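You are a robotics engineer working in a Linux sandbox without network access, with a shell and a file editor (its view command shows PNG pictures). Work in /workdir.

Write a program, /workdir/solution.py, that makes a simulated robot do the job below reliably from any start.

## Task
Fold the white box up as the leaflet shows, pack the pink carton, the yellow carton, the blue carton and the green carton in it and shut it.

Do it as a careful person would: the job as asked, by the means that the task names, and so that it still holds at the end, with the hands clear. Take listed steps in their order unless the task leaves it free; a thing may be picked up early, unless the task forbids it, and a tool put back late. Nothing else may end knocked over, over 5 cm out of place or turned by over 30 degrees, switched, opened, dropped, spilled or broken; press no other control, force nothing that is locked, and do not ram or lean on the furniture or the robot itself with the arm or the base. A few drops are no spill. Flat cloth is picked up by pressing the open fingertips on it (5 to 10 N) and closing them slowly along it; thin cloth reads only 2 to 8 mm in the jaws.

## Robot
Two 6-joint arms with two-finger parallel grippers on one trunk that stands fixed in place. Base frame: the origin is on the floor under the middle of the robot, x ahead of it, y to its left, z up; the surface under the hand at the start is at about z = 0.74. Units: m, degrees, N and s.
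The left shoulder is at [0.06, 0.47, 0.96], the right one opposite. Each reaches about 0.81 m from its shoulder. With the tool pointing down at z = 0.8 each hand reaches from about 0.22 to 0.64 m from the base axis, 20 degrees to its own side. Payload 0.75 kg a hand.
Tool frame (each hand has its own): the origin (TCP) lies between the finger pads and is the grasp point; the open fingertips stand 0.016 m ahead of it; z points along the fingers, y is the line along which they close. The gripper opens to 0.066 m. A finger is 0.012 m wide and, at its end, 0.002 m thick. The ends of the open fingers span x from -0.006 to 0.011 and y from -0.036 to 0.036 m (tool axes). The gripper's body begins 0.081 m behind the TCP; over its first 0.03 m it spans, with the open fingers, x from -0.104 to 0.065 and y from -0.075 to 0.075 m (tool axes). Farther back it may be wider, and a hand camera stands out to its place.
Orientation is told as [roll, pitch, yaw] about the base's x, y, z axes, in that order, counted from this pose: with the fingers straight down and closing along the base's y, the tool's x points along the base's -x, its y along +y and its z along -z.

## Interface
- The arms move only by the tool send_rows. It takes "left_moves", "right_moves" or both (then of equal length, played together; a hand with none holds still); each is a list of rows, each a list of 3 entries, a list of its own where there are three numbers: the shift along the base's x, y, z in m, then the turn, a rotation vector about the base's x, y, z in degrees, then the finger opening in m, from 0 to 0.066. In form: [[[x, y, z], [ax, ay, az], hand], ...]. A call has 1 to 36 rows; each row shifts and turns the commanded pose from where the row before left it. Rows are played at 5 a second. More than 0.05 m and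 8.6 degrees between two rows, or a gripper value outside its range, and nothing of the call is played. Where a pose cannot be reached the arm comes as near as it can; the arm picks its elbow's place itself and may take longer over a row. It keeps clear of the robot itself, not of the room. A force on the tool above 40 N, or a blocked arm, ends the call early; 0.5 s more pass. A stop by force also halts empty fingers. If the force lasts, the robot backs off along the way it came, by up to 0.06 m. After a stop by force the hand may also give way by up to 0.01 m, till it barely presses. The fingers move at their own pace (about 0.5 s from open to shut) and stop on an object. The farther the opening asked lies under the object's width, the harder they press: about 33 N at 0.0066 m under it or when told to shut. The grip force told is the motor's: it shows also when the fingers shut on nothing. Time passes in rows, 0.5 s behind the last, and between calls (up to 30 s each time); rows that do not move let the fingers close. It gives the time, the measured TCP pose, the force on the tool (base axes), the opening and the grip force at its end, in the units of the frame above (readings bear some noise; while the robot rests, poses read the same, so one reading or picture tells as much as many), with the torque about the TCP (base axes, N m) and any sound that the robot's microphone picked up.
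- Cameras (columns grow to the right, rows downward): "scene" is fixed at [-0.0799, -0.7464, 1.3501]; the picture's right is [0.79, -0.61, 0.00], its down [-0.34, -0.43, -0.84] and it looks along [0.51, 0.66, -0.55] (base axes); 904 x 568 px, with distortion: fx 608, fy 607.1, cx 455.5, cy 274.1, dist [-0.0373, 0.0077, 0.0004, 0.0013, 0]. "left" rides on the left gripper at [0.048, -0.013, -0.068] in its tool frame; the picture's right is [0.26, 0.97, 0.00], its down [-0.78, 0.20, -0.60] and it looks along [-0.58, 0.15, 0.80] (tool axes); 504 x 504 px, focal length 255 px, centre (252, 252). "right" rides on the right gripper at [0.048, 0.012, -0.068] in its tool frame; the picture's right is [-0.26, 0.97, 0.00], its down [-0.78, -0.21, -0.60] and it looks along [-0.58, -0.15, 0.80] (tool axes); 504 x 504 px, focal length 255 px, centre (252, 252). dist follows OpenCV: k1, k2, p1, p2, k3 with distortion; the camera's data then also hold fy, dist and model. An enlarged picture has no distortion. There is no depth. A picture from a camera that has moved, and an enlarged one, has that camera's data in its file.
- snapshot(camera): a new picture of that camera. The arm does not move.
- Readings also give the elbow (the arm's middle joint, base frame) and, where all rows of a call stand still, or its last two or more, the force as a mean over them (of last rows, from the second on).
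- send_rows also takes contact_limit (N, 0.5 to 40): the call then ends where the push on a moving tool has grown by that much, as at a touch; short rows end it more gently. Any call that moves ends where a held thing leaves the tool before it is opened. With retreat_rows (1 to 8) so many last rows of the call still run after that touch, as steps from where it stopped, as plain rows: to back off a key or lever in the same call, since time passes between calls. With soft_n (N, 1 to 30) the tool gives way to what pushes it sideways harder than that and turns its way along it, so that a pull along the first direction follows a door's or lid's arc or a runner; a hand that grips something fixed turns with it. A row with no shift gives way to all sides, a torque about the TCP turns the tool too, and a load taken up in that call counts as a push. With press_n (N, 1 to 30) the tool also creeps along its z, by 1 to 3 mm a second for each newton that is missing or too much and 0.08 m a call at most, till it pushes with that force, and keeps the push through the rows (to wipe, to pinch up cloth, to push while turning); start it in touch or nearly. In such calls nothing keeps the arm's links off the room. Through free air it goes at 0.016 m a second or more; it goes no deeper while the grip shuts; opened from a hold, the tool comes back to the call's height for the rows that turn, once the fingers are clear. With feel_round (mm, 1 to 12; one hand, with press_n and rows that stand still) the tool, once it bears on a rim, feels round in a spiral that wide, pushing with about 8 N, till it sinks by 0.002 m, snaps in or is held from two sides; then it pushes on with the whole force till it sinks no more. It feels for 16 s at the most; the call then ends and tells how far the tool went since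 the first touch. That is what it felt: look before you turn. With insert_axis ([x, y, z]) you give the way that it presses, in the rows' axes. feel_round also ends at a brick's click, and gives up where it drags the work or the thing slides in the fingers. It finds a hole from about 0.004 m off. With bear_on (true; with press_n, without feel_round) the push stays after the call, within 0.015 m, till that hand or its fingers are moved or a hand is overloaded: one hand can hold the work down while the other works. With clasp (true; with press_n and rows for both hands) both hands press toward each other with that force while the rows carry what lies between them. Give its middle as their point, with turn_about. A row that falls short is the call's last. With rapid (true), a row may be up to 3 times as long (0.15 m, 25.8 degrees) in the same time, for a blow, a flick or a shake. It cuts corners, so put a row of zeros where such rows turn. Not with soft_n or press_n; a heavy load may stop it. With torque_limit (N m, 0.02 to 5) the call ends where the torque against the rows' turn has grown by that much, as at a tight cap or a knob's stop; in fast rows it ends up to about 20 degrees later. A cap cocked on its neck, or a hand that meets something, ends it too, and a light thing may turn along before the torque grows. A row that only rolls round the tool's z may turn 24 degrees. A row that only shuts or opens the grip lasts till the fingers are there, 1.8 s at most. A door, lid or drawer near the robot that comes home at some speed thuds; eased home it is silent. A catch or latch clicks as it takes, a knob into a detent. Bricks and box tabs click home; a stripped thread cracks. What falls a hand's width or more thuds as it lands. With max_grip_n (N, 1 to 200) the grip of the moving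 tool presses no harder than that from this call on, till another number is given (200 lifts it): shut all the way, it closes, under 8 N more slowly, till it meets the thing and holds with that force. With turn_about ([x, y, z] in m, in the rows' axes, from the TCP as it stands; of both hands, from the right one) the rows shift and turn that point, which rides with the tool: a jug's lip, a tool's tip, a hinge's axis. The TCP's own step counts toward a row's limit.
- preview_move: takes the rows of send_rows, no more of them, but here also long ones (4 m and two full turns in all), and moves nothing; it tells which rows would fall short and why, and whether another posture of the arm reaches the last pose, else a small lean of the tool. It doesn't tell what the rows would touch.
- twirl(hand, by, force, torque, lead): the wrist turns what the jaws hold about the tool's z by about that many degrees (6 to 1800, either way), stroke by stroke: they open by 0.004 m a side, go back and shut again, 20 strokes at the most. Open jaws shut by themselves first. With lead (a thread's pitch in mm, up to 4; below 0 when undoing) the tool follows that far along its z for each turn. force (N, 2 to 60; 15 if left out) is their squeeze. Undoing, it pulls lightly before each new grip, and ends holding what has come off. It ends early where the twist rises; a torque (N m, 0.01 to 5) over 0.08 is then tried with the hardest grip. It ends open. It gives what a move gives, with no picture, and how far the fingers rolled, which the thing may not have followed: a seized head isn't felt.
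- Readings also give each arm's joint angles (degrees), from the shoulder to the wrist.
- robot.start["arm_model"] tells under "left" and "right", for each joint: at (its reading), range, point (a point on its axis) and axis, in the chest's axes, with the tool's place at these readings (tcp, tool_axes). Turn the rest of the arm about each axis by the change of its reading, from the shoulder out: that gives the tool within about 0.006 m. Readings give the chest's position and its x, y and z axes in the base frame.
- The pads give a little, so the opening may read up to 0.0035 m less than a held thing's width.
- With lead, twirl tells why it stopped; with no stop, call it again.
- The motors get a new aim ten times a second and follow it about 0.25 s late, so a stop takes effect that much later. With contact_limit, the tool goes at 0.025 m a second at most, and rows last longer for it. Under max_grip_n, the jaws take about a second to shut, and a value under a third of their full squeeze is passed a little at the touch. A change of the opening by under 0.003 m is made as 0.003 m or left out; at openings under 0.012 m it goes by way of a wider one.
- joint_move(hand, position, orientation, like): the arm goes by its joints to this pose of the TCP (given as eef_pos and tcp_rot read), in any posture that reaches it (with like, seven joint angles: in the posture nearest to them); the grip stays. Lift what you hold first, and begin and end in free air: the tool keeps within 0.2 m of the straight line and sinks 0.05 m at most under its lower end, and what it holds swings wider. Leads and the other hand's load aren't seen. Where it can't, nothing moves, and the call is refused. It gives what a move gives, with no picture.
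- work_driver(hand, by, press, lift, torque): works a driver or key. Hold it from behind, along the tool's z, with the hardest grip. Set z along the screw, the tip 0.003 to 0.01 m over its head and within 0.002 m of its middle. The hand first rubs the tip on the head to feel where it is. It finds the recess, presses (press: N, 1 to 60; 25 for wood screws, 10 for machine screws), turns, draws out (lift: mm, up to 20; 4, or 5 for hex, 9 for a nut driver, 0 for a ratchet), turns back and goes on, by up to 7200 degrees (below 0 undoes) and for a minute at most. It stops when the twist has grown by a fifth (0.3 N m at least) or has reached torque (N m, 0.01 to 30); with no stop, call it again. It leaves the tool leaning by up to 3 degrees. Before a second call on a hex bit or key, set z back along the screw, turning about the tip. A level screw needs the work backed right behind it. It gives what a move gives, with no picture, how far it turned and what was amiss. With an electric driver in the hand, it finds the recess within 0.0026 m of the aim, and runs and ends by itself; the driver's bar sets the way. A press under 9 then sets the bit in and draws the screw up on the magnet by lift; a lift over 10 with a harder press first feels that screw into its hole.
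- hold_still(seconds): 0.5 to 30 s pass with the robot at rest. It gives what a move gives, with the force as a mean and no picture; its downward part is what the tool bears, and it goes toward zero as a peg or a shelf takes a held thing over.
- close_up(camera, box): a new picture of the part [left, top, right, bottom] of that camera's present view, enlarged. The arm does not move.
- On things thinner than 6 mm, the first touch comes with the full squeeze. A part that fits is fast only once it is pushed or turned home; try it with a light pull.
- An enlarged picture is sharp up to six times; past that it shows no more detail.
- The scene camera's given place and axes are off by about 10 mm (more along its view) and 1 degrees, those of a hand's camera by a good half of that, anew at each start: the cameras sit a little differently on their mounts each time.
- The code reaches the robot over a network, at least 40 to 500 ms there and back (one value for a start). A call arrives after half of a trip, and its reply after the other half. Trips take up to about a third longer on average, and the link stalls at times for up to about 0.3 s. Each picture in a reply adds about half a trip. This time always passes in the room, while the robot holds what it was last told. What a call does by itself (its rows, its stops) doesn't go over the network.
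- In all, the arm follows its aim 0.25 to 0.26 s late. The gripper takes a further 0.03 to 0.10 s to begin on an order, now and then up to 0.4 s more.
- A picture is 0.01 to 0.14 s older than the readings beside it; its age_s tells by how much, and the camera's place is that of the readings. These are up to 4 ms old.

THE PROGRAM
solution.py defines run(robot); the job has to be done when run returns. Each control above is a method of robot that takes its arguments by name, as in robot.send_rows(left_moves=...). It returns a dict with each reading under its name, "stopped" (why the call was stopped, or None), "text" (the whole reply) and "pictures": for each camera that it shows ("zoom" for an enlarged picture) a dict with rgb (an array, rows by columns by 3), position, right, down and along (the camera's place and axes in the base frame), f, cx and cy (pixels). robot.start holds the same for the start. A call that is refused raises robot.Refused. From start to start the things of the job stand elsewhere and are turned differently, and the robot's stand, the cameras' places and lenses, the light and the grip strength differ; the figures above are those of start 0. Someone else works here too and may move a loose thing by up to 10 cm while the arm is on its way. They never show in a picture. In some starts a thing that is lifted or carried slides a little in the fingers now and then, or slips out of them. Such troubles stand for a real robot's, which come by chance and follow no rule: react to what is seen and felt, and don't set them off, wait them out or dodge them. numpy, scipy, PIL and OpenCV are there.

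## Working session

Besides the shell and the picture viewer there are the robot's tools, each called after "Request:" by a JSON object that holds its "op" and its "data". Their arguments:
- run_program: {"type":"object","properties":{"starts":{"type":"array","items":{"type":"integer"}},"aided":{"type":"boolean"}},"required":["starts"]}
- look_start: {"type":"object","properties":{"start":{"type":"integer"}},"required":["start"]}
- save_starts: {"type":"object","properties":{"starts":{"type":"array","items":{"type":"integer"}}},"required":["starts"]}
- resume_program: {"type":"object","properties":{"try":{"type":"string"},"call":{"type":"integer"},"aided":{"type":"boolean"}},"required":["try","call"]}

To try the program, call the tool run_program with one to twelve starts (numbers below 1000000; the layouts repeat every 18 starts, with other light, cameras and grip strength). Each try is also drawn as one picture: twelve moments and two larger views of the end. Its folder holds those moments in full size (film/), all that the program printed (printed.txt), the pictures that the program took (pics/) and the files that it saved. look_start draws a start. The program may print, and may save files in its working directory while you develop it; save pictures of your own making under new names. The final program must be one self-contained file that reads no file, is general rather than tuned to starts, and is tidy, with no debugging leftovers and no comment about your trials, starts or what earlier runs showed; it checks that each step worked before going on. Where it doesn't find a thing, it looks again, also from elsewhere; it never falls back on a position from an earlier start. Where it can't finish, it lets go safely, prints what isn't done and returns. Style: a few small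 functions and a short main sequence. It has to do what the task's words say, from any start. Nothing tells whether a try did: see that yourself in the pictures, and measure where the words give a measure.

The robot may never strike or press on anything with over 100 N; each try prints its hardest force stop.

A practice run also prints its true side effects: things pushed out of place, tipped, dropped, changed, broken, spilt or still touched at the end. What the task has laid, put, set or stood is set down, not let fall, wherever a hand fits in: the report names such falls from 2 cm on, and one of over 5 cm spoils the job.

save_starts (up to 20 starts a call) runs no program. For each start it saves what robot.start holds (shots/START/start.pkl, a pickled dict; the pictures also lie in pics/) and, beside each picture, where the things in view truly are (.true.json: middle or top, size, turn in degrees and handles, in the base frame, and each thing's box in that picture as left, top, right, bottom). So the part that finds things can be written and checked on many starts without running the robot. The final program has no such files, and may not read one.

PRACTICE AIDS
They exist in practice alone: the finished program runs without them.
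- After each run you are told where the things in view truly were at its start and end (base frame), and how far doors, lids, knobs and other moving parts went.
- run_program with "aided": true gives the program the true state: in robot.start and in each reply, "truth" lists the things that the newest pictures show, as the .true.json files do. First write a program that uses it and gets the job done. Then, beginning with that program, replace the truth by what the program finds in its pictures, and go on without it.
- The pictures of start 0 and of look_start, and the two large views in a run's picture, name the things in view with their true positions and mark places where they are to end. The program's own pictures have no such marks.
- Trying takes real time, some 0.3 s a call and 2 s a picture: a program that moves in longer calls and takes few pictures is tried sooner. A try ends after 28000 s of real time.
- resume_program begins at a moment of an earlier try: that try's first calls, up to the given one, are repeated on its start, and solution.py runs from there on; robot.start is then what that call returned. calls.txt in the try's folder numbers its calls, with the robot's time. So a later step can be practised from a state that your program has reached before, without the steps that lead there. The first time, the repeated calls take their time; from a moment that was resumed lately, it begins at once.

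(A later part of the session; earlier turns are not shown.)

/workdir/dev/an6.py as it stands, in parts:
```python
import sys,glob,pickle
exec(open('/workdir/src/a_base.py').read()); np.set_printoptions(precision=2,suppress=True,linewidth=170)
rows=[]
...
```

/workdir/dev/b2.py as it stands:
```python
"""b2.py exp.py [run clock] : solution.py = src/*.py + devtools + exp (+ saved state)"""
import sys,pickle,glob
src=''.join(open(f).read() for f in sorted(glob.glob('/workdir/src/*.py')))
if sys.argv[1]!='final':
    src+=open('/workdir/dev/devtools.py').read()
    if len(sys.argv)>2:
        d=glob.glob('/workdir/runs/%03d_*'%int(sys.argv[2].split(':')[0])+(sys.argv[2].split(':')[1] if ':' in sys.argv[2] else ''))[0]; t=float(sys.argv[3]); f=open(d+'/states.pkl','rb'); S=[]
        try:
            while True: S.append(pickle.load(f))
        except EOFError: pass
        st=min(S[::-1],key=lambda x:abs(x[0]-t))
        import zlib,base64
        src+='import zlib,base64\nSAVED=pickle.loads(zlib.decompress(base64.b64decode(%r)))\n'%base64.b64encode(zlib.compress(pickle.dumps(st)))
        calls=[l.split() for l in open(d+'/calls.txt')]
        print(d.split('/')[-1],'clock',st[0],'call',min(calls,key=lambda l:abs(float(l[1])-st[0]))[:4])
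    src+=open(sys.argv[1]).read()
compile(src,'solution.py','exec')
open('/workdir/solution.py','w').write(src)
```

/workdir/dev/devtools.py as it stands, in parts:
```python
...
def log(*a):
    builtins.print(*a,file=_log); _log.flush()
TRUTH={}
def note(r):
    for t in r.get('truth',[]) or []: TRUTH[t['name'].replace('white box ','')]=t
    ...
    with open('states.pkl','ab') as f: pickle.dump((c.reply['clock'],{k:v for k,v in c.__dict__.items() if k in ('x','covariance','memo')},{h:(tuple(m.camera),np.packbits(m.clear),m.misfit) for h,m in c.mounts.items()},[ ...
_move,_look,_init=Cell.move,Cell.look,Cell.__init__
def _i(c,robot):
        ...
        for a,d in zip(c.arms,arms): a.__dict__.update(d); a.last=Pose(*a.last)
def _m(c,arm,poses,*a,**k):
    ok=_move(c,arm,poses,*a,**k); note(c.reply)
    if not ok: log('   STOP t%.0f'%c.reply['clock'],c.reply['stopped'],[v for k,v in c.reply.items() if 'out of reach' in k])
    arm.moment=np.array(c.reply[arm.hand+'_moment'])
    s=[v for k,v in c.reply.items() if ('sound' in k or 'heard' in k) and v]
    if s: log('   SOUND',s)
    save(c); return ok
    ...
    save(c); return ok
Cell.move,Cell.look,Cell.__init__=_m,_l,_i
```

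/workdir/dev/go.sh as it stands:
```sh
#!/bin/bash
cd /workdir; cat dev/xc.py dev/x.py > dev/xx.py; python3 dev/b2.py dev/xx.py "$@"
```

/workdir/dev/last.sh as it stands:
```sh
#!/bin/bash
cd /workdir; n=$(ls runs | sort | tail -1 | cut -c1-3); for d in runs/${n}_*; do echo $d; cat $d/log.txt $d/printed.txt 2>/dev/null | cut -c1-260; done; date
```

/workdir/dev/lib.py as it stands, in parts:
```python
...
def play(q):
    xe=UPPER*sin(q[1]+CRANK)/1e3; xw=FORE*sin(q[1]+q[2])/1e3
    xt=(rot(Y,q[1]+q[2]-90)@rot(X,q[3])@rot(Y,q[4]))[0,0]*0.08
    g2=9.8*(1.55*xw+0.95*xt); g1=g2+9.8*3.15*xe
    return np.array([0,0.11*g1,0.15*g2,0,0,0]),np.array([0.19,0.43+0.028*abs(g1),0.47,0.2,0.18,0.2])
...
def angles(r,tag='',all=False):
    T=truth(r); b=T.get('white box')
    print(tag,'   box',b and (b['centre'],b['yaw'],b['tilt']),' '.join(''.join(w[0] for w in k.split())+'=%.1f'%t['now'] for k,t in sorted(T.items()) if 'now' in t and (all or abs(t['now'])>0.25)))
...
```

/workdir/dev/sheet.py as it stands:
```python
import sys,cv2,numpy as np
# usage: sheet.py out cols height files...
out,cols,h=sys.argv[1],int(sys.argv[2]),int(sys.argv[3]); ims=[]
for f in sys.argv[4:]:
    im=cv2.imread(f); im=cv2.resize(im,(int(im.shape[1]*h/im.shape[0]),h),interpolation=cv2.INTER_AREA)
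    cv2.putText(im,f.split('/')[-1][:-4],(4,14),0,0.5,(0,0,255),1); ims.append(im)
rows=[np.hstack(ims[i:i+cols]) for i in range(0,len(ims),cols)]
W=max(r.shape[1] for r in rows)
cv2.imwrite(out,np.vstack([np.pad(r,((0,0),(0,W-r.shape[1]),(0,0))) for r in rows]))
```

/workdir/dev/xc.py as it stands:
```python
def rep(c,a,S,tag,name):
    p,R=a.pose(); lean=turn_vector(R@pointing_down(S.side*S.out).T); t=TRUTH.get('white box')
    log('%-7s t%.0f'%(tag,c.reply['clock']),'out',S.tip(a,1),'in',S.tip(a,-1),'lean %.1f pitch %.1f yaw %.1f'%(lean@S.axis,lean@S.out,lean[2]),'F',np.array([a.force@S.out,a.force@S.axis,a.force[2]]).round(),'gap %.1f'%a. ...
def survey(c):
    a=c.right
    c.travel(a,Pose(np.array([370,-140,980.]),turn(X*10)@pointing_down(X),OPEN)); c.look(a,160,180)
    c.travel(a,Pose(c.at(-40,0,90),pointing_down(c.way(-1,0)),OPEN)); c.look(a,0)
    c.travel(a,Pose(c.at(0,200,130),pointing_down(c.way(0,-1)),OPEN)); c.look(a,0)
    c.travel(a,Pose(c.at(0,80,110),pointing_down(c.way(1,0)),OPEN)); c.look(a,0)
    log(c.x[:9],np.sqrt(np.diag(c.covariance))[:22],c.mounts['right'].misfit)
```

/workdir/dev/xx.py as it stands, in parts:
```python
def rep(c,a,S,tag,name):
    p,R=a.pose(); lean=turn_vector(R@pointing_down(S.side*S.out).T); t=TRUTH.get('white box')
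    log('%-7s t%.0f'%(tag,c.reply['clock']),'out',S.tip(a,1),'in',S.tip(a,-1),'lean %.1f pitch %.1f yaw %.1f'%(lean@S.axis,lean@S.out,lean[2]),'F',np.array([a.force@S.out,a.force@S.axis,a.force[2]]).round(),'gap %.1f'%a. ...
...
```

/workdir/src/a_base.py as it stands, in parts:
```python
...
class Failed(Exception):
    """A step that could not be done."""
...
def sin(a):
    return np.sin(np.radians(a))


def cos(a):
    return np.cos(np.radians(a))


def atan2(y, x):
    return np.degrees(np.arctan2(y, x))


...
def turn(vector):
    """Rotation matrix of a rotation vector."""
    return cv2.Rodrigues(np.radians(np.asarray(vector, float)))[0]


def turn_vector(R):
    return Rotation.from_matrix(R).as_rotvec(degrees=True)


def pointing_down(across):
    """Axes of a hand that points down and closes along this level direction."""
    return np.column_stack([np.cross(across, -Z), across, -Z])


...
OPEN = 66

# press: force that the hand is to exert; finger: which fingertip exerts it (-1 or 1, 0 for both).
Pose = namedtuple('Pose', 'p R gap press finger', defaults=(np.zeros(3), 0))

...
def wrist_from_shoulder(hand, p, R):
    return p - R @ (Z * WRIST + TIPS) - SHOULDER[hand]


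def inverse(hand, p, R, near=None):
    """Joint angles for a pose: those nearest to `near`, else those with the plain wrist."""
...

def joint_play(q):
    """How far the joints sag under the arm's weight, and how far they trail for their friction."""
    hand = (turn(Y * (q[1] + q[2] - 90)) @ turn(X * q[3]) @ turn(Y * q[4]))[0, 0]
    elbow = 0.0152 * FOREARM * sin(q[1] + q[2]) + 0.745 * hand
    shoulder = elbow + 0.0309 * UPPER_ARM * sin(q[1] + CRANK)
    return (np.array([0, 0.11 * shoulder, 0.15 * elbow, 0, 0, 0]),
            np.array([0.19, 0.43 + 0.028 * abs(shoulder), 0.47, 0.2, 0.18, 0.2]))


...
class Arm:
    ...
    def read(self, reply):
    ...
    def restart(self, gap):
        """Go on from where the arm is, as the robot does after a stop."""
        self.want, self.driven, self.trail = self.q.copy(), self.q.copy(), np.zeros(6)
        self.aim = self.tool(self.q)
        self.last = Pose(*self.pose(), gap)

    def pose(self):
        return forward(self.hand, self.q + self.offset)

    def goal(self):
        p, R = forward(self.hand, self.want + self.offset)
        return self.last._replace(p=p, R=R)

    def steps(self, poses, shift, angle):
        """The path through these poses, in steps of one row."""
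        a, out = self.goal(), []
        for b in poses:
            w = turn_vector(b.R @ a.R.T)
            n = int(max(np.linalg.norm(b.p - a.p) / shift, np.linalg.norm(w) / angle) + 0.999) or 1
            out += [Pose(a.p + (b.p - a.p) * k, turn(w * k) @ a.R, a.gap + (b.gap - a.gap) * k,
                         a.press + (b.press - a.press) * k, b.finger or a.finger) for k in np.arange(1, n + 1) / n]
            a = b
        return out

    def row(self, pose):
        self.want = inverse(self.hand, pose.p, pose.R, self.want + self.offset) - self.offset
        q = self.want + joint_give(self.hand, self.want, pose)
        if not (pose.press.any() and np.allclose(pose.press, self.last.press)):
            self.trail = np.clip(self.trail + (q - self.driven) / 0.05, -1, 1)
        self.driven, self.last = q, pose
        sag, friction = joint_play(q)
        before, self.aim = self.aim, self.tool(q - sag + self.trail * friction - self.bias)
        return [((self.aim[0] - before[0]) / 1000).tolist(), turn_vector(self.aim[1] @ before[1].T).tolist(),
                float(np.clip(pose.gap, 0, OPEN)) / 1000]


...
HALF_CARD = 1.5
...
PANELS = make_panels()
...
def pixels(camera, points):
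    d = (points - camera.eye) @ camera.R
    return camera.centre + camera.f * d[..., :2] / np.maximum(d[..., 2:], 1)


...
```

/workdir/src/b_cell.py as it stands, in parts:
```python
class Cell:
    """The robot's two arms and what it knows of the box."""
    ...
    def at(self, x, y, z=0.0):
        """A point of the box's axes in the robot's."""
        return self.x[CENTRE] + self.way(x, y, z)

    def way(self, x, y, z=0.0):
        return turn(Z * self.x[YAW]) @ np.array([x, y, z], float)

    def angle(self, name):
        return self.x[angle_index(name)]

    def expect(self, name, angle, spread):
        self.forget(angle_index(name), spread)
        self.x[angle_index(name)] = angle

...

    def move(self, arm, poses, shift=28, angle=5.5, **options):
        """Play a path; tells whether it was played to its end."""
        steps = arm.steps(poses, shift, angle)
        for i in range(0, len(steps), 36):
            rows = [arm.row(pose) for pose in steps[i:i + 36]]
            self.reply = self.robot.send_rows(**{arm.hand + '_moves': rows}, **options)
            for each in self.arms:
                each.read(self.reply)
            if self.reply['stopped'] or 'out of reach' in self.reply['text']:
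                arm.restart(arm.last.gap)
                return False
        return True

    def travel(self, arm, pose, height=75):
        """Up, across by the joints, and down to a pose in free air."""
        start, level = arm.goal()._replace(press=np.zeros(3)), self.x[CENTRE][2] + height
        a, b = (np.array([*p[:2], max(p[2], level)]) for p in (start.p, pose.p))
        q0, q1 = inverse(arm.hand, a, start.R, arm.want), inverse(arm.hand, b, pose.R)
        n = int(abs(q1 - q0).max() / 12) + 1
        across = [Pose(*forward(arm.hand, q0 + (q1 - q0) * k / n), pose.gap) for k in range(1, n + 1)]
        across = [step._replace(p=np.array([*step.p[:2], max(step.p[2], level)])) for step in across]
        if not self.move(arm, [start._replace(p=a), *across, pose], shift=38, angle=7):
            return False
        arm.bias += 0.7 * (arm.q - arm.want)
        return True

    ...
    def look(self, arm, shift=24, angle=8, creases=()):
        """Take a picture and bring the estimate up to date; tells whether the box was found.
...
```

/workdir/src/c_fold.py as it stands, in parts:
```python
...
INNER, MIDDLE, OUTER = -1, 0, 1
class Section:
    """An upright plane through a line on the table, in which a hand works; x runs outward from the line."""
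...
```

```bash
cd /workdir && for r in 013 014 015 016 017; do echo == $r; cat runs/${r}_*/log.txt runs/${r}_*/printed.txt 2>/dev/null | cut -c1-150 | head -24; done; cat dev/e11.py
```

```text
== 013
wing above t 5.4 out 49.9 13.4 in -15.3 22.5 roll 7.9 F [0.3 0.3 0.5] gap 65.9 0.0
    box ([0.31, -0.148, 0.741], -167.0, 0) 
wing outer t 6.8 out 48.8 0.5 in -15.6 9.6 roll 8.1 F [-6.  -0.4 12.4] gap 65.0 0.1
wing inner t 8.8 out 50.9 14.7 in -14.0 3.2 roll -10.1 F [-5.5 -0.7 19.2] gap 65.9 0.0
balance 2.334763764675094
wing both t 10.6 out 48.1 0.4 in -16.4 3.0 roll 2.3 F [-10.2  -0.   18.2] gap 64.5 0.0
wing closing t 12.2 out 48.3 2.0 in -11.4 2.6 roll 0.6 F [ 1.6 -0.7  6.5] gap 59.7 3.4
    box ([0.311, -0.148, 0.742], -166.0, 0) llw=1
wing roll t 14.6 out 36.2 11.6 in -0.8 4.1 roll -11.5 F [-0.8 -0.2  1. ] gap 37.8 0.0
    box ([0.317, -0.148, 0.742], -166.0, 0) llw=1
wing roll t 17.0 out 13.5 7.2 in 13.5 7.2 roll -22.9 F [ 0.5 -0.1 -1.3] gap 0.0 14.4
    box ([0.32, -0.151, 0.742], -165.0, 0) llw=1
    box ([0.32, -0.151, 0.742], -165.0, 0) llw=1
wing open t 18.3 out 52.0 31.7 in -7.1 4.3 roll -24.9 F [ 2.4 -0.2  5. ] gap 65.1 0.0
    box ([0.314, -0.149, 0.742], -167.0, 0) llw=1
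    box ([0.313, -0.149, 0.742], -167.0, 0) llw=1
    box ([0.313, -0.149, 0.742], -167.0, 0) llw=1
side above t 23.1 out 56.5 14.9 in -8.7 24.6 roll 8.5 F [0.3 1.4 0.2] gap 65.9 0.1
    box ([0.313, -0.149, 0.742], -167.0, 0) llw=1
side outer t 24.6 out 58.1 -0.5 in -6.5 8.9 roll 8.3 F [-5.  -1.7 10.6] gap 65.3 0.1
side inner t 26.6 out 59.7 13.7 in -5.2 2.4 roll -9.9 F [-5.2 -2.7 16.2] gap 65.9 0.0
balance 2.534034380300824
side both t 28.4 out 60.4 -0.4 in -4.1 2.0 roll 2.1 F [-10.6  -5.6  19.5] gap 64.5 0.1
side closing t 30.0 out 54.9 1.6 in 8.0 1.8 roll 0.3 F [3.2 0.8 3.2] gap 46.9 2.2
== 014
left lid wing
outer out 47.8 0.5 in -16.1 9.8 roll 8.3 F [-7.3 -0.7 12.8] gap 64.6 0.1 ang -0.0 -92
inner out 50.6 12.1 in -14.6 3.0 roll -7.9 F [-4.8 -0.7 17.4] gap 65.9 0.1 ang 0.0 -92
both out 50.0 0.3 in -15.9 2.3 roll 1.7 F [-10.2  -1.3  26.7] gap 65.9 0.2 ang 0.1 -92
closing out 48.7 0.5 in -14.5 2.1 roll 1.5 F [-9.5 -0.1 30.7] gap 63.2 19.0 ang 0.4 -91
roll out 47.8 4.2 in -8.7 2.4 roll -1.9 F [-8.  -0.3 31.6] gap 56.5 8.4 ang 3.6 -91
roll out 43.9 8.8 in -8.3 2.6 roll -6.7 F [-10.2  -0.4  34.2] gap 52.5 3.9 ang 1.2 -91
STOPPED stopped in row 3 (right hand): the force on the tool passed its limit at 44 N (the readings are from after the stop); the commanded pose is no
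roll out 42.0 15.3 in -6.6 4.6 roll -12.4 F [-0.6 -0.7 -0.6] gap 49.8 0.0 ang 1.2 -90
roll out 41.6 19.5 in -0.5 4.2 roll -19.9 F [-3.1  2.1 11.7] gap 44.8 0.0 ang 1.2 -88
up out 37.8 41.3 in -4.3 26.4 roll -19.5 F [ 1.8  0.6 -2. ] gap 44.6 0.1 ang 1.2 -88
away out 57.1 79.3 in -8.7 78.5 roll -0.7 F [-2.6 -0.2 -0.3] gap 65.8 0.0 ang 1.2 -88
    box ([0.314, -0.148, 0.742], -167.0, 0) llw=1.2
lid flap
outer out 49.7 0.5 in -14.8 9.4 roll 7.8 F [-1.5 -4.9 19. ] gap 65.1 0.1 ang 0.1 -287
inner out 49.8 11.9 in -14.9 3.0 roll -7.8 F [-0.5 -4.6 21.3] gap 65.4 0.1 ang 0.1 -287
both out 50.1 0.6 in -15.2 2.2 roll 1.4 F [-1.2 -9.6 30.9] gap 65.4 0.0 ang 0.1 -287
closing out 50.0 0.7 in -8.4 1.9 roll 1.2 F [ 0.5 -8.7 29.2] gap 58.4 5.9 ang 0.1 -285
roll out 46.9 3.3 in -8.1 1.9 roll -1.4 F [ 2.1 -9.5 35.8] gap 55.0 1.5 ang 3.1 -285
roll out 45.7 8.1 in -8.2 2.7 roll -5.7 F [ 1.5 -7.4 35.7] gap 54.2 10.1 ang 8.3 -285
roll out 44.0 14.4 in -8.6 3.5 roll -11.7 F [ 2.5 -4.8 28.4] gap 53.8 18.1 ang 15.9 -285
roll out 36.5 18.6 in -4.9 4.3 roll -19.1 F [ 4.2  0.1 24.5] gap 43.8 0.0 ang 0.6 -289
up out 32.0 32.6 in -10.9 17.8 roll -19.1 F [-0.3  2.  -0.9] gap 45.4 0.1 ang 0.6 -291
away out 50.0 68.8 in -15.9 69.0 roll 0.2 F [ 0.1 -0.2 -2.3] gap 65.9 0.1 ang 0.6 -291
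== 015
start out 48.5 8.1 in -5.4 2.7 roll -5.7 F [ 1.5 -7.4 35.7] gap 54.2 10.1 ang 8.3 -283
roll out 47.4 12.7 in -5.9 3.2 roll -10.1 F [ 0.8 -4.8 28.1] gap 54.1 9.0 ang 13.6 -283
roll out 39.2 15.8 in -6.2 4.0 roll -14.6 F [-0.1 -2.8 21.5] gap 46.9 0.1 ang 0.1 -283
open out 55.1 20.3 in -6.9 3.6 roll -15.1 F [ 3.9 -2.1 27.7] gap 64.2 0.1 ang 0.1 -284
wait out 55.1 20.3 in -6.9 3.6 roll -15.1 F [ 3.9 -2.1 27.7] gap 64.2 0.1 ang 0.1 -284
wait out 55.1 20.3 in -6.9 3.6 roll -15.1 F [ 3.9 -2.1 27.7] gap 64.2 0.1 ang 0.1 -284
wait out 55.1 20.3 in -6.9 3.6 roll -15.1 F [ 3.9 -2.1 27.7] gap 64.2 0.1 ang 0.1 -284
away out 54.0 78.1 in -9.8 61.6 roll -14.5 F [-0.2 -0.9 -2.4] gap 65.9 0.0 ang 0.1 -285
    box ([0.314, -0.148, 0.742], -167.0, 0) llw=1.1
== 016
start out 52.7 0.7 in -5.6 1.9 roll 1.2 F [ 0.5 -8.7 29.2] gap 58.4 5.9 ang 0.1 -283
roll out 24.7 29.8 in -5.9 5.7 roll -38.3 F [-0.3  5.6 13.6] gap 39.0 0.0 ang 7.8 -283
STOPPED stopped in row 1 (right hand): the force on the tool passed its limit at 48 N (the readings are from after the stop); the commanded pose is no
open out 42.2 46.2 in -3.7 7.2 roll -40.3 F [ 1.   3.  21.3] gap 60.2 0.0 ang 7.8 -283
wait out 42.2 46.2 in -3.7 7.2 roll -40.3 F [ 1.   3.  21.3] gap 60.2 0.0 ang 7.8 -283
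wait out 42.2 46.2 in -3.7 7.2 roll -40.3 F [ 1.   3.  21.3] gap 60.2 0.0 ang 7.8 -283
away out 43.3 100.2 in -8.3 59.2 roll -38.5 F [ 0.3 -0.4 -1.9] gap 65.9 0.0 ang 7.8 -283
    box ([0.31, -0.151, 0.742], -167.0, 0) llw=1.1 lf=7.8
== 017
down out 56.9 2.6 in -9.0 2.0 roll -0.5 F [ 0.6 -9.9 26.3] gap 65.9 0.1 ang 7.8 -0.0 -289
STOPPED stopped in row 2 (right hand): the force on the tool passed its limit at 43 N (the readings are from after the stop); the commanded pose is no
pinch out 45.7 3.1 in -9.3 2.5 roll -0.7 F [ 0.2 -1.1  6.8] gap 55.0 0.3 ang 7.8 0.0 -289
roll out 42.8 8.5 in -7.8 2.9 roll -6.3 F [ -1.2 -10.   25.8] gap 50.9 9.2 ang 13.5 0.0 -288
roll out 41.9 12.4 in -8.0 3.5 roll -10.1 F [-0.1 -7.6 20.2] gap 50.7 8.7 ang 18.1 0.0 -288
SET out 55.6 6.8 in -10.2 5.0 roll -1.5 F [ 0.3 -1.4 -0.5] gap 65.8 0.0 ang 9.6 0.0 -291
down out 56.3 3.7 in -9.6 2.2 roll -1.3 F [-0.8 -9.1 24.9] gap 65.9 0.1 ang 9.6 -0.0 -291
pinch out 41.7 3.5 in -9.3 2.5 roll -1.1 F [-1.9 -9.9 27.2] gap 51.0 1.1 ang 9.6 -0.0 -291
roll out 38.8 13.7 in -9.4 3.4 roll -12.1 F [ -2.  -12.1  33.9] gap 49.4 9.7 ang 22.6 -0.0 -291
roll out 35.2 21.0 in -10.3 4.2 roll -20.3 F [-0.8 -7.8 25.9] gap 48.6 9.5 ang 32.3 -0.0 -290
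SET out 56.1 4.7 in -9.7 3.3 roll -1.2 F [-0.4 -1.7 -0.1] gap 65.8 0.0 ang 11.6 0.0 -292
down out 56.4 3.5 in -9.5 2.1 roll -1.2 F [-0.3 -9.4 22.9] gap 65.9 0.4 ang 11.6 -0.0 -292
pinch out 45.8 3.2 in -9.1 2.2 roll -1.0 F [ -1.3 -11.6  26.3] gap 54.9 0.8 ang 11.6 -0.0 -292
roll out 35.6 18.8 in -9.5 4.2 roll -17.9 F [-4.1 -8.7 24.8] gap 47.4 6.9 ang 28.7 -0.0 -291
roll out 31.0 26.7 in -5.3 5.3 roll -30.4 F [ 1.  -2.1 19.5] gap 42.1 9.6 ang 39.6 -0.0 -291
SET out 56.4 4.9 in -9.4 3.3 roll -1.4 F [-0.2 -1.9 -0.6] gap 65.8 0.0 ang 15.8 0.0 -298
down out 57.0 3.9 in -8.8 2.4 roll -1.3 F [-0.9 -7.7 23.7] gap 65.8 0.0 ang 11.6 -0.1 -298
pinch out 43.5 3.4 in -8.0 2.4 roll -1.1 F [-0.8 -7.5 24.9] gap 51.5 0.3 ang 9.7 -0.6 -297
roll out 30.6 19.6 in -8.8 4.2 roll -21.4 F [-2.2 -2.5 20.2] gap 42.4 0.2 ang 9.7 -0.5 -297
roll out 17.7 23.7 in -7.8 5.3 roll -35.8 F [-0.8  2.7 14.4] gap 31.4 0.0 ang 11.3 -0.4 -295
SET out 55.8 4.9 in -10.0 3.7 roll -1.1 F [ 0.2 -1.7 -0.3] gap 65.9 0.0 ang 13.1 -0.0 -300
down out 56.7 3.6 in -9.2 2.4 roll -1.1 F [-1.1 -9.7 26.7] gap 65.9 0.1 ang 4.7 -0.7 -300
pinch out 45.8 3.4 in -8.7 2.2 roll -1.3 F [-0.8 -9.7 29.1] gap 54.6 0.5 ang 2.7 -1.1 -299
roll out 31.0 22.4 in -9.3 4.7 roll -23.7 F [-2.9 -2.  19.3] gap 44.0 0.0 ang 3.5 -1.2 -298
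def run(robot):
    b=Bot(robot); a=b.Rt; sg=-1; name='lid flap'
    robot.snapshot(camera='right')
    B=Box((0.310,-0.151),-167); u=B.D(0,1); C=B.P(0,287.5+2); ax=np.cross(Z,u)
    RR=lambda r:rot(ax,r)@frame(-Z,sg*u)
    def rep(tag):
        o,i=tips(a)[::sg]; T=truth(b.r); t=T.get('white box')
        print(tag,'out %.1f %.1f in %.1f %.1f'%((o-C)@u,o[2]-TABLE,(i-C)@u,i[2]-TABLE),'roll %.1f'%(rotvec(a.R@RR(0).T)@ax),'F',np.array([a.force@u,a.force@ax,a.force[2]]),'gap %.1f'%a.opening,a.grip,'ang',T.get(name,{}).get('now'),T.get('lid',{}).get('now'),t and '%.0f'%((np.array(t['centre'])*1e3-C)@u))
        return T.get(name,{}).get('now')
    W=lambda r,g,c,z,s=-12:(C+u*s+Z*z-RR(r)@np.array([0,-sg*(g/2+2),16]),RR(r),c)
    b.go(right=[W(-1,66,66,50),W(-1,66,66,12)],free=True)
    for phi in (10,20,30,36,40,40):
        a.frozen=False
        b.go(right=[W(-1,66,66,6)]); a.frozen=True
        b.go(right=[W(-1,66,66,-2)]); th=rep('down')
        g=min(54,10+44*cos(th))
        b.go(right=[W(-1,60,60,-2),W(-1,g,g-3,-2)],max_grip_n=10); rep('pinch')
        for r in (phi*0.6,phi):
            g=a.opening
            b.go(right=[W(-r,g-2,max(0,g-10),-3)]); rep('roll')
        robot.snapshot(camera='right')
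        g=a.opening
        b.go(right=[W(-phi/2,g,g,0),W(-1,g,min(66,g+12),3),W(-1,66,66,8)]); rep('SET')
    angles(robot.snapshot(camera='right'))
```

```bash
cd /workdir && cat > dev/x.py <<'E'
def peel(c,a,name,point,L,sq=10,P=28,pull=2):
    th=c.angle(name); x=L*cos(th)+2.5-66
    S=Section(c,a,point,PANELS[name].outward)
    def go(pts,tag,**k):
        c.move(a,pts,**k); rep(c,a,S,tag,name)
    def hold(n):
        o=[]
        for i in range(n):
            r=c.robot.hold_still(seconds=0.5); note(r); a.read(r); o.append('%.1f/%.0f/%.1f'%(TRUTH[name]['now'],a.grip,a.opening))
        log('   hold',*o)
    def zoom():
        u=pixels(c.mounts['right'].camera,np.array([0,S.side*a.opening/2,0.]))
        r=c.robot.close_up(camera='right',box=[int(u[0]-42),int(u[1]-42),int(u[0]+42),int(u[1]+42)]); note(r)
    c.travel(a,S.pose(INNER,x,25+L*sin(th),2.6,OPEN)); c.look(a)
    S=Section(c,a,point,PANELS[name].outward,S.side)
    c.move(a,[S.pose(INNER,x,8,2.6,OPEN)],shift=12)
    go([S.pose(INNER,x,3,2.8,OPEN,2,pull),S.pose(INNER,x,3,2.8,OPEN,P,pull)],'press')
    go([S.pose(INNER,x,3,2.8,63,P,pull)._replace(gap=45)],'close',max_grip_n=sq)
    g=a.opening; zoom()
    for r in (-2,-5,-8,-11,-14):
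        go([S.pose(INNER,x,3,r,g,P,pull)._replace(gap=45)],'roll'); 
        if a.grip<2: break
        hold(4); zoom()
    g=a.opening
    c.move(a,[S.pose(INNER,x,3,-12,g,0),S.pose(INNER,x,8,-8,min(66,g+6)),S.pose(INNER,x,60,0,OPEN)])
def run(robot):
    c=Cell(robot); a=c.right
    peel(c,a,'lid flap',(0,287.2),44.3)
    peel(c,a,'left side',(-96.5,0),53)
    peel(c,a,'lid flap',(0,287.2),44.3,sq=6)
E
dev/go.sh 24 21
```

```text
024_start15 clock 21.3 call ['8', '21.3', 's', 'send_rows']
```

Request:
{"op": "resume_program", "data": {"try": "024_start15", "call": 8, "aided": true}}

```text
start 15: the program ran to its end; ended at 139 s after 112 calls; force stops 0; side effects: none; picture: runs/029_start15/film.png
truly, at the start (base frame, m): white box middle [0.394, -0.181, 0.741], turned -177.0 degrees; pink carton middle [0.581, 0.222, 0.76], turned 115.0 degrees; white box inside top [0.394, -0.183, 0.743], turned -177.0 degrees; yellow carton middle [0.499, 0.244, 0.76], turned 105.0 degrees; blue carton middle [0.454, 0.173, 0.76], turned 108.0 degrees; green carton middle [0.372, 0.195, 0.76], turned 118.0 degrees; order board middle [0.486, 0.212, 0.744], turned 111.0 degrees; white box inner wall middle [0.385, -0.014, 0.741], turned to -0.0 degrees (shut 90.0, open 0.0); white box right front ear middle [0.266, -0.08, 0.741], turned to -0.0 degrees (shut 90.0, open 0.0); white box wall top middle [0.387, -0.043, 0.741], turned to -0.0 degrees (shut 90.0, open 0.0); white box front wall middle [0.388, -0.073, 0.741], turned to -0.0 degrees (shut 90.0, open 0.0); white box right side middle [0.271, -0.187, 0.741], turned to 0.0 degrees (shut 90.0, open 0.0); white box right back ear middle [0.277, -0.294, 0.741], turned to 0.0 degrees (shut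 90.0, open 0.0); white box left front ear middle [0.511, -0.067, 0.741], turned to -0.0 degrees (shut 90.0, open 0.0); white box back wall middle [0.399, -0.289, 0.741], turned to -0.0 degrees (shut 90.0, open 0.0); white box left side middle [0.517, -0.175, 0.741], turned to 0.0 degrees (shut 90.0, open 0.0)
truly, at the end (base frame, m): white box middle [0.391, -0.178, 0.742], turned -177.0 degrees; pink carton middle [0.581, 0.222, 0.76], turned 115.0 degrees; yellow carton middle [0.499, 0.244, 0.76], turned 105.0 degrees; blue carton middle [0.454, 0.173, 0.76], turned 108.0 degrees; green carton middle [0.372, 0.195, 0.76], turned 118.0 degrees; white box lid flap middle [0.407, -0.486, 0.746], turned to 13.0 degrees (shut 90.0, open 0.0); white box lid middle [0.402, -0.389, 0.741], turned to 0.0 degrees (shut 90.0, open 0.0); white box left lid wing middle [0.515, -0.386, 0.742], turned to 0.1 degrees (shut 90.0, open 0.0); white box right lid wing middle [0.29, -0.398, 0.742], turned to 0.1 degrees (shut 90.0, open 0.0); white box back wall middle [0.397, -0.286, 0.742], turned to -0.0 degrees (shut 90.0, open 0.0); white box right back ear middle [0.274, -0.292, 0.742], turned to 0.0 degrees (shut 90.0, open 0.0); orange t-shirt middle [0.623, -0.702, 0.776], its own corners (two of the hem, then the upper outer ends) [[0.628, -0.781, 0.745], [0.619, -0.709, 0.745], [0.721, -0.652, 0.745], [0.546, -0.757, 0.745]], the middle of its top edge [0.646, -0.618, 0.749], 21% lying open; shirt basket middle [0.632, -0.705, 0.775], turned 0.0 degrees; white box inner wall middle [0.383, -0.01, 0.742], turned to 0.0 degrees (shut 90.0, open 0.0); order board middle [0.486, 0.212, 0.744], turned 111.0 degrees; white box wall top middle [0.384, -0.04, 0.741], turned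 to 0.0 degrees (shut 90.0, open 0.0)
truly, parts that move: white box inner wall turns from 90 (shut) to 0 (open) degrees: -0 at the start, -0 to -0 on the way, 0 at the end; white box right front ear turns from 90 (shut) to 0 (open) degrees: -0 at the start, -0 to -0 on the way, -0 at the end; white box wall top turns from 90 (shut) to 0 (open) degrees: -0 at the start, -0 to -0 on the way, 0 at the end; white box front wall turns from 90 (shut) to 0 (open) degrees: -0 at the start, -0 to -0 on the way, -0 at the end; white box right side turns from 90 (shut) to 0 (open) degrees: 0 at the start, 0 to 0 on the way, -0 at the end; white box right back ear turns from 90 (shut) to 0 (open) degrees: 0 at the start, 0 to 0 on the way, 0 at the end; white box left front ear turns from 90 (shut) to 0 (open) degrees: -0 at the start, -0 to -0 on the way, 0 at the end; white box back wall turns from 90 (shut) to 0 (open) degrees: -0 at the start, -0 to -0 on the way, -0 at the end
```

```bash
cd /workdir && dev/last.sh; ls runs/029*/pics | grep -v json | tr '\n' ' '
```

```text
runs/029_start15
look1 r t27 ok 56/56 [ 389.7 -178.8  739.6  183.6] err [-4.3  2.2] 1 |  | true 
press   t29 out [45.2  0.2] in [-20.3   3. ] lean 2.4 pitch -0.6 yaw 0.1 F [-0. -4. 23.] gap 65.5 0.0 ang [0.0] -285
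close   t30 out [43.8  0. ] in [-20.5   2.7] lean 2.4 pitch -0.6 yaw 0.2 F [ 0. -5. 26.] gap 64.4 8.2 ang [0.0] -285
roll    t32 out [44.   4.8] in [-20.3   2.8] lean -1.8 pitch -0.5 yaw 0.2 F [ 2. -4. 29.] gap 64.4 8.0 ang [6.2] -285
   hold 6.2/9/64.4 6.2/8/64.4 6.2/8/64.4 6.2/8/64.0
roll    t38 out [43.6  8.2] in [-20.2   3. ] lean -4.7 pitch -0.5 yaw 0.3 F [ 1. -3. 28.] gap 64.0 8.0 ang [10.4] -285
   hold 10.4/8/64.0 10.4/8/64.0 10.4/8/64.0 10.4/8/64.0
roll    t44 out [42.8 11.2] in [-20.2   2.7] lean -7.6 pitch -0.4 yaw 0.2 F [ 2. -4. 29.] gap 63.6 8.2 ang [14.7] -285
   hold 14.7/8/63.6 14.7/8/63.6 14.7/8/63.6 14.7/9/63.6
roll    t50 out [41.6 14.5] in [-20.5   3. ] lean -10.5 pitch -0.4 yaw 0.2 F [ 3. -2. 24.] gap 63.2 8.3 ang [18.9] -285
   hold 18.9/8/63.2 19.0/8/63.2 19.0/8/63.2 19.0/9/63.2
roll    t56 out [40.9 17.6] in [-20.3   3.4] lean -13.1 pitch -0.6 yaw 0.1 F [ 5. -3. 22.] gap 62.8 8.4 ang [22.7] -285
   hold 22.7/8/62.8 22.7/8/62.8 22.7/8/62.8 22.7/8/62.8
look2 r t66 ok 101/101 [ 391.3 -173.3  739.8  183.4] err [-2.7  4.7] 0 |  | true 
press   t69 out [55.8  0.9] in [-10.    3.7] lean 2.4 pitch 0.0 yaw 0.2 F [-1. -1. 22.] gap 65.9 1.2 ang [0.0] -94
close   t70 out [53.   0.4] in [-9.7  3.2] lean 2.5 pitch -0.1 yaw 0.5 F [-1.  0. 23.] gap 62.8 8.3 ang [0.1] -94
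roll    t72 out [52.3  5.7] in [-10.    3.6] lean -2.0 pitch 0.3 yaw 0.5 F [ 4.  2. 21.] gap 62.4 8.2 ang [5.5] -94
   hold 5.5/9/62.4 5.6/9/62.4 5.6/9/62.4 5.6/8/62.4
roll    t78 out [51.8  8.3] in [-10.    3.5] lean -4.4 pitch 0.4 yaw 0.4 F [ 2.  1. 20.] gap 62.0 8.1 ang [8.5] -94
   hold 8.5/8/62.0 8.5/8/62.0 8.5/8/62.0 8.6/8/62.0
roll    t84 out [51.2 11.4] in [-10.3   3.6] lean -7.2 pitch 0.5 yaw 0.5 F [ 5.  1. 20.] gap 62.0 8.3 ang [11.8] -94
   hold 11.8/9/62.0 11.8/8/62.0 11.9/8/62.0 11.9/8/62.0
roll    t90 out [50.4 14.7] in [-10.3   3.7] lean -10.2 pitch 0.5 yaw 0.4 F [ 4.  2. 20.] gap 61.6 8.4 ang [15.4] -94
   hold 15.4/8/61.6 15.4/8/61.6 15.7/8/61.6 15.7/9/61.6
roll    t96 out [49.2 18. ] in [-10.4   3.8] lean -13.4 pitch 0.4 yaw 0.3 F [ 5.  2. 20.] gap 61.2 7.9 ang [19.1] -94
   hold 19.1/8/61.2 19.1/8/61.2 19.1/8/61.2 19.1/8/61.2
look3 r t106 ok 38/55 [ 387.9 -177.8  739.8  183.5] err [-3.1  1.2] 0 |  | true lf=8.1
press   t109 out [45.4  0.3] in [-20.5   3.1] lean 2.4 pitch -0.6 yaw 0.3 F [-1. -0. 20.] gap 65.9 0.1 ang [8.1] -286
close   t110 out [41.4  0.4] in [-20.1   2.9] lean 2.3 pitch -0.5 yaw 1.1 F [-1. -3. 24.] gap 61.6 8.2 ang [8.2] -286
roll    t111 out [41.   4.6] in [-20.2   2.9] lean -1.6 pitch -0.7 yaw 1.1 F [ 0. -7. 30.] gap 61.2 6.5 ang [13.9] -286
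   hold 14.3/6/61.2 14.3/6/61.2 14.3/7/61.2 14.3/6/61.2
roll    t116 out [40.8  7.7] in [-20.2   2.9] lean -4.6 pitch -0.7 yaw 1.1 F [ 1. -8. 32.] gap 61.2 4.9 ang [18.1] -286
   hold 18.2/6/61.2 18.2/6/61.2 18.2/6/61.2 18.2/6/60.8
roll    t122 out [40.1 11.1] in [-20.2   3.1] lean -7.6 pitch -0.6 yaw 1.1 F [ 2. -4. 29.] gap 60.8 4.7 ang [22.5] -286
   hold 22.5/5/60.5 22.5/4/60.5 22.6/4/60.5 22.6/4/60.5
roll    t128 out [38.6 14.4] in [-20.5   3.3] lean -10.7 pitch -0.5 yaw 1.1 F [ 2. -4. 25.] gap 60.1 8.2 ang [26.8] -286
   hold 26.8/7/60.1 26.9/7/60.1 26.9/7/60.1 26.9/8/60.1
roll    t133 out [37.8 16.8] in [-20.3   3.2] lean -13.1 pitch -0.4 yaw 1.1 F [ 3. -2. 22.] gap 59.7 6.0 ang [30.4] -286
   hold 30.5/6/59.7 30.5/7/59.7 30.5/6/59.7 30.5/6/59.7
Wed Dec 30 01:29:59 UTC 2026
017_right.png 022_zoom.png 029_zoom.png 036_zoom.png 043_zoom.png 050_zoom.png 057_zoom.png 061_right.png 066_zoom.png 073_zoom.png 080_zoom.png 087_zoom.png 094_zoom.png 101_zoom.png 105_right.png 109_zoom.png 116_zoom.png 123_zoom.png 130_zoom.png 136_zoom.png 143_zoom.png 
```

```bash
cd /workdir && P=runs/029_start15/pics; python3 dev/sheet.py pics/s.png 4 330 $P/022_zoom.png $P/029_zoom.png $P/043_zoom.png $P/057_zoom.png $P/066_zoom.png $P/073_zoom.png $P/087_zoom.png $P/101_zoom.png
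```

```text
(no output)
```

View /workdir/pics/s.png

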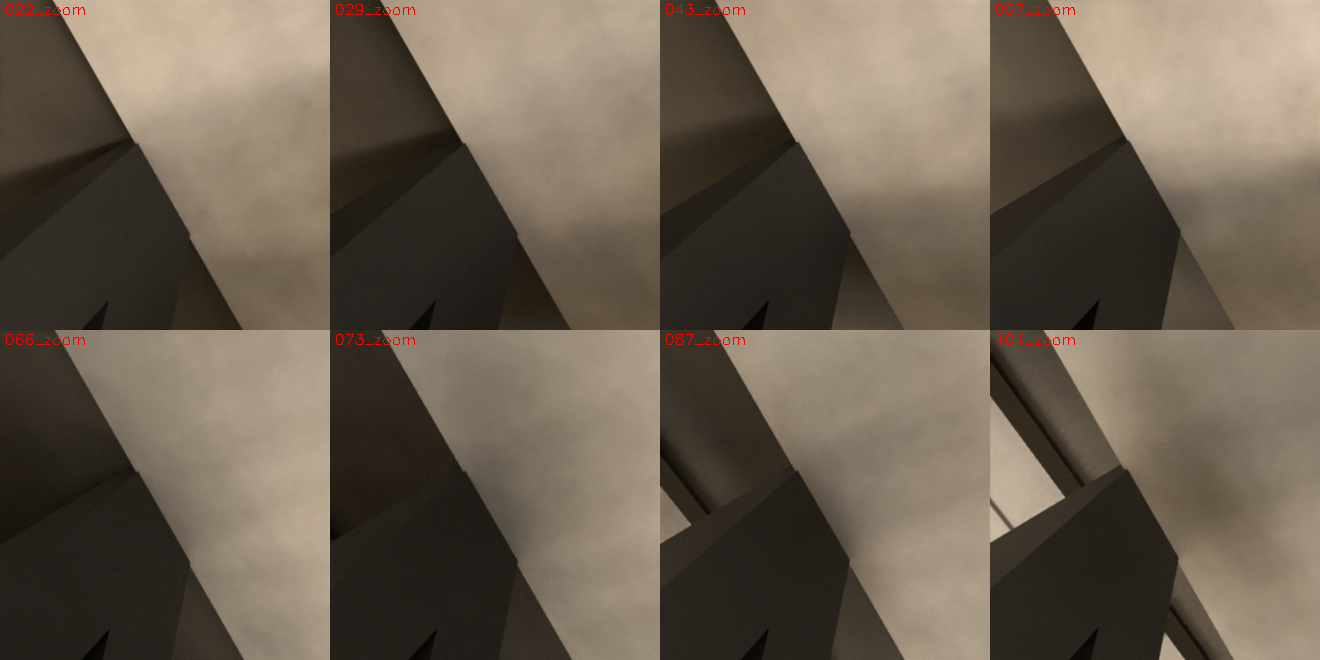

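```bash
cd /workdir
python3 - <<'E'
p='/workdir/src/b_cell.py'; s=open(p).read()
a=s.index('    def move('); b=s.index('    def travel(')
s=s[:a]+'''    def play(self, paths, **options):
        """Play one pose a row for each arm that has a path; tells whether all were played."""
        rows = {arm.hand + '_moves': [] for arm in paths}
        for i in range(max(map(len, paths.values()))):
            step = [arm.row(path[min(i, len(path) - 1)]) for arm, path in paths.items()]
            n = 1 + int(max(max(np.linalg.norm(shift) / 0.048, np.linalg.norm(w) / 8.3) for shift, w, _ in step))
            for part, (shift, w, gap) in zip(rows.values(), step):
                part += [[(shift / n).tolist(), (w / n).tolist(), gap]] * n
        for i in range(0, len(part), 36):
            self.note(self.robot.send_rows(**{key: part[i:i + 36] for key, part in rows.items()}, **options))
            if self.reply['stopped'] or 'out of reach' in self.reply['text']:
                for arm in paths:
                    arm.restart(arm.last.gap)
                return False
        return True

    def note(self, reply):
        self.reply = reply
        for arm in self.arms:
            arm.read(reply)

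    def move(self, arm, poses, shift=28, angle=5.5, **options):
        return self.play({arm: arm.steps(poses, shift, angle)}, **options)

    def wait(self, seconds):
        self.note(self.robot.hold_still(seconds=seconds))

'''+s[b:]
open(p,'w').write(s)
p='/workdir/src/a_base.py'; s=open(p).read()
s=s.replace('''        return [((self.aim[0] - before[0]) / 1000).tolist(), turn_vector(self.aim[1] @ before[1].T).tolist(),
                float(np.clip(pose.gap, 0, OPEN)) / 1000]''','''        return ((self.aim[0] - before[0]) / 1000, turn_vector(self.aim[1] @ before[1].T),
                float(np.clip(pose.gap - pose.squeeze, 0, OPEN)) / 1000)''')
s=s.replace('''Pose = namedtuple('Pose', 'p R gap press finger', defaults=(np.zeros(3), 0))''','''Pose = namedtuple('Pose', 'p R gap press finger squeeze', defaults=(np.zeros(3), 0, 0))''')
s=s.replace('''# press: force that the hand is to exert; finger: which fingertip exerts it (-1 or 1, 0 for both).''','''# press: force that the hand is to exert; finger: which fingertip exerts it (-1 or 1, 0 for both);
# squeeze: how much narrower than the gap the fingers are told to be.''')
s=s.replace('''                         a.press + (b.press - a.press) * k, b.finger or a.finger) for k in np.arange(1, n + 1) / n]''','''                         a.press + (b.press - a.press) * k, b.finger or a.finger, b.squeeze)
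                    for k in np.arange(1, n + 1) / n]''')
s=s.replace('''def joint_play(q):''','''def can_take(hand, p, R, near=None):
    """Whether the arm reaches a pose, with its wrist bent and no joint at its end."""
    q = inverse(hand, p, R, near)
    return (np.linalg.norm(wrist_from_shoulder(hand, p, R)) < 592 and q[1] < 68 and q[2] < 174
            and 9 < q[4] < 122 and max(abs(q[3]), abs(q[5])) < 168)


def joint_play(q):''')
open(p,'w').write(s)
p='/workdir/dev/devtools.py'; s=open(p).read()
s=s.replace("_move,_look,_init=Cell.move,","_move,_look,_init=Cell.play,").replace("Cell.move,Cell.look,Cell.__init__=","Cell.play,Cell.look,Cell.__init__=")
s=s.replace('''def _m(c,arm,poses,*a,**k):
    ok=_move(c,arm,poses,*a,**k); note(c.reply)''','''def _m(c,paths,**k):
    ok=_move(c,paths,**k); note(c.reply)''').replace("    arm.moment=np.array(c.reply[arm.hand+'_moment'])\n","")
s+='''
def trace(c,a,S,tag,name):
    p,R=a.pose(); lean=turn_vector(R@pointing_down(S.side*S.out).T); t=TRUTH.get('white box')
    log('%-6s t%.0f'%(tag,c.reply['clock']),'o',S.tip(a,1),'i',S.tip(a,-1),'l %.1f'%(lean@S.axis),'F',np.array([a.force@S.out,a.force@S.axis,a.force[2]]).round().astype(int),'g %.1f/%.0f'%(a.opening,a.grip),*[TRUTH.get(n,{}).get('now') for n in name.split(',')])
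'''
open(p,'w').write(s)
E
cat > src/c_fold.py <<'E'


# ---------------------------------------------------------------- folding a flap with one hand

INNER, MIDDLE, OUTER = -1, 0, 1
CARD = 2 * HALF_CARD
# For each flap: the point of its crease where the hand works, and its length.
FLAPS = {'left side': ((-96.5, 0), 53), 'right side': ((96.5, 0), 53), 'inner wall': ((0, -141.5), 52),
         'left lid wing': ((-92.2, 222), 44.5), 'right lid wing': ((92.2, 222), 44.5),
         'lid flap': ((0, 287.2), 44.3)}


class Section:
    """An upright plane through a line on the table, in which a hand works; x runs outward from the line."""

    def __init__(self, cell, arm, point, outward, side=None):
        self.arm, self.origin, self.out = arm, cell.at(*point), cell.way(*outward)
        self.axis = np.cross(Z, self.out)
        self.side = side or min((1, -1), key=lambda k: abs(
            inverse(arm.hand, self.origin, pointing_down(k * self.out))[5]))

    def pose(self, finger, x, z, lean, gap, press=0.0, pull=0.0, squeeze=0.0):
        """One fingertip at (x, z), the hand leaning outward by `lean`, pressing down with it and pulling inward."""
        R = turn(self.axis * lean) @ pointing_down(self.side * self.out)
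        tip = self.origin + self.out * x + Z * z
        return Pose(tip - R[:, 1] * self.side * finger * gap / 2, R, gap, -Z * press - self.out * pull,
                    self.side * finger, squeeze)

    def tip(self, arm, finger):
        p, R = arm.pose()
        p = p + R[:, 1] * self.side * finger * arm.opening / 2 - self.origin
        return np.array([p @ self.out, p[2]])

    def most_roll(self, pin, wanted):
        """How far the hand can roll inward about its inner fingertip."""
        for roll in np.arange(0, wanted + 1, 3):
            if not can_take(self.arm.hand, *self.pose(INNER, pin, CARD, -roll, 55)[:2]):
                return roll - 3
        return wanted


def set_after(bend):
    """The angle that a crease keeps after it was bent so far."""
    return max(0, 0.65 * (bend - 11))


def bend_for(angle):
    return angle / 0.65 + 11


def bend_by_finger(tip, lean, length):
    """How far a flap is bent by the outer finger, whose pad is toed in."""
    pad = np.array([sin(lean + 8), cos(lean + 8)])
    points = tip - (0, HALF_CARD) + pad * np.arange(0, 60, 0.25)[:, None]
    points = points[np.linalg.norm(points, axis=1) <= max(length, np.linalg.norm(points[0]))]
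    return (atan2(points[:, 1], points[:, 0]) + np.degrees(HALF_CARD / np.linalg.norm(points, axis=1))).max()


def peel(cell, section, pin, roll):
    """Pin the card with the inner fingertip, pinch the flap's cut edge with the outer, and roll the hand."""
    arm = section.arm
    cell.move(arm, [section.pose(INNER, pin, CARD, 2.8, OPEN, press, 2) for press in (2, 28)])
    trace(cell, arm, section, 'press', cell.name)
    if section.tip(arm, OUTER)[1] > 2:
        return 0
    cell.move(arm, [section.pose(INNER, pin, CARD, lean, 63, 28, 2, 18) for lean in (2.8, 2.8, 2.4, 2)], max_grip_n=10)
    trace(cell, arm, section, 'close', cell.name)
    gap, bend = arm.opening, 0
    for lean in (-roll / 2, -roll):
        cell.move(arm, [section.pose(INNER, pin, CARD, lean, gap - 1, 28, 2, 16)], angle=2)
        trace(cell, arm, section, 'roll', cell.name)
        if arm.grip < 2 or arm.opening < gap - 7:
            break
        gap, (x, z) = arm.opening, section.tip(arm, OUTER)
        bend = atan2(z, x)
    return bend


def sweep(cell, section, pin, roll, length, bend):
    """Pin the card with the inner fingertip, and push the flap over with the outer, up to this bend."""
    arm = section.arm
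    cell.move(arm, [section.pose(INNER, pin, CARD, 0, OPEN, press) for press in (2, 22)])
    pin = section.tip(arm, INNER)[0]
    trace(cell, arm, section, 'press', cell.name)
    narrowest = max(0, (HALF_CARD * (1 + cos(bend)) - pin * sin(bend)) / sin(bend - roll))
    for lean in np.minimum(np.arange(1, 16) * 9, roll):
        before = arm.opening
        gap = max(before - 6, narrowest)
        cell.move(arm, [section.pose(INNER, pin, CARD, -lean, gap, 22, 0, min(8, gap - narrowest + 1))], angle=3,
                  max_grip_n=12)
        reached = bend_by_finger(section.tip(arm, OUTER) + (pin - section.tip(arm, INNER)[0], 0), -lean, length)
        trace(cell, arm, section, 'sw%.0f' % reached, cell.name)
        if reached > bend - 2 or (lean == roll and arm.opening > before - 1.5):
            break
    return reached


def stroke(cell, arm, name, bend):
    """Bend a flap as far toward this angle as one stroke can, let it go and see where it stays."""
    (point, length), outward, angle = FLAPS[name], PANELS[name].outward, cell.angle(name)
    cell.name = name
    flat = angle < 4
    pin = max(max(length * cos(angle), 0) + HALF_CARD * sin(angle) + (3 if flat else 5) - OPEN, -52)
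    section, top = Section(cell, arm, point, outward), length * sin(min(angle, 90)) + 12
    cell.travel(arm, section.pose(INNER, pin, top + 12, 0, OPEN))
    if flat:
        cell.look(arm, shift=0)
        section = Section(cell, arm, point, outward, section.side)
    cell.move(arm, [section.pose(INNER, pin, 8, 2.8 * flat, OPEN)], shift=12)
    if flat:
        reached = peel(cell, section, pin, section.most_roll(pin, min(24, bend * 0.7)))
    else:
        reached = sweep(cell, section, pin, section.most_roll(pin, 36 if pin > -40 else 27), length, bend)
    cell.wait(2)
    held = arm.goal()
    lean, pin = turn_vector(held.R @ pointing_down(section.side * section.out).T) @ section.axis, section.tip(arm, INNER)[0]
    angle = max(angle, set_after(reached))
    top = length * sin(min(angle, 90)) + 12
    cell.move(arm, [section.pose(INNER, pin, CARD + 1, lean, arm.opening), section.pose(INNER, pin, 6, lean / 2, OPEN),
                    section.pose(INNER, pin, 8, 0, OPEN), section.pose(INNER, pin, top, 0, OPEN),
                    section.pose(MIDDLE, 10, 115, 0, OPEN)], shift=20)
    cell.expect(name, angle, 5)
    log('   reached %.0f expect %.0f' % (reached, angle))
    cell.look(arm, 16, 5, [(name, max(angle - 20, 0), angle + 20)])
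    return reached


def fold_flap(cell, arm, name, low, high):
    """Fold a flap till it stays between these angles."""
    bend = bend_for((low + high) / 2)
    for _ in range(9):
        if cell.angle(name) >= low:
            return
        reached = stroke(cell, arm, name, min(bend, 176))
        if reached > bend - 6:
            bend = reached + ((low + high) / 2 - cell.angle(name)) / 0.65
    raise Failed(f'the {name} does not stay folded')
E
cat > dev/x.py <<'E'
def run(robot):
    c=Cell(robot); a=c.right
    fold_flap(c,a,'left side',85,97)
    fold_flap(c,a,'right side',85,97)
E
dev/go.sh 24 21
```

```text
024_start15 clock 21.3 call ['8', '21.3', 's', 'send_rows']
```

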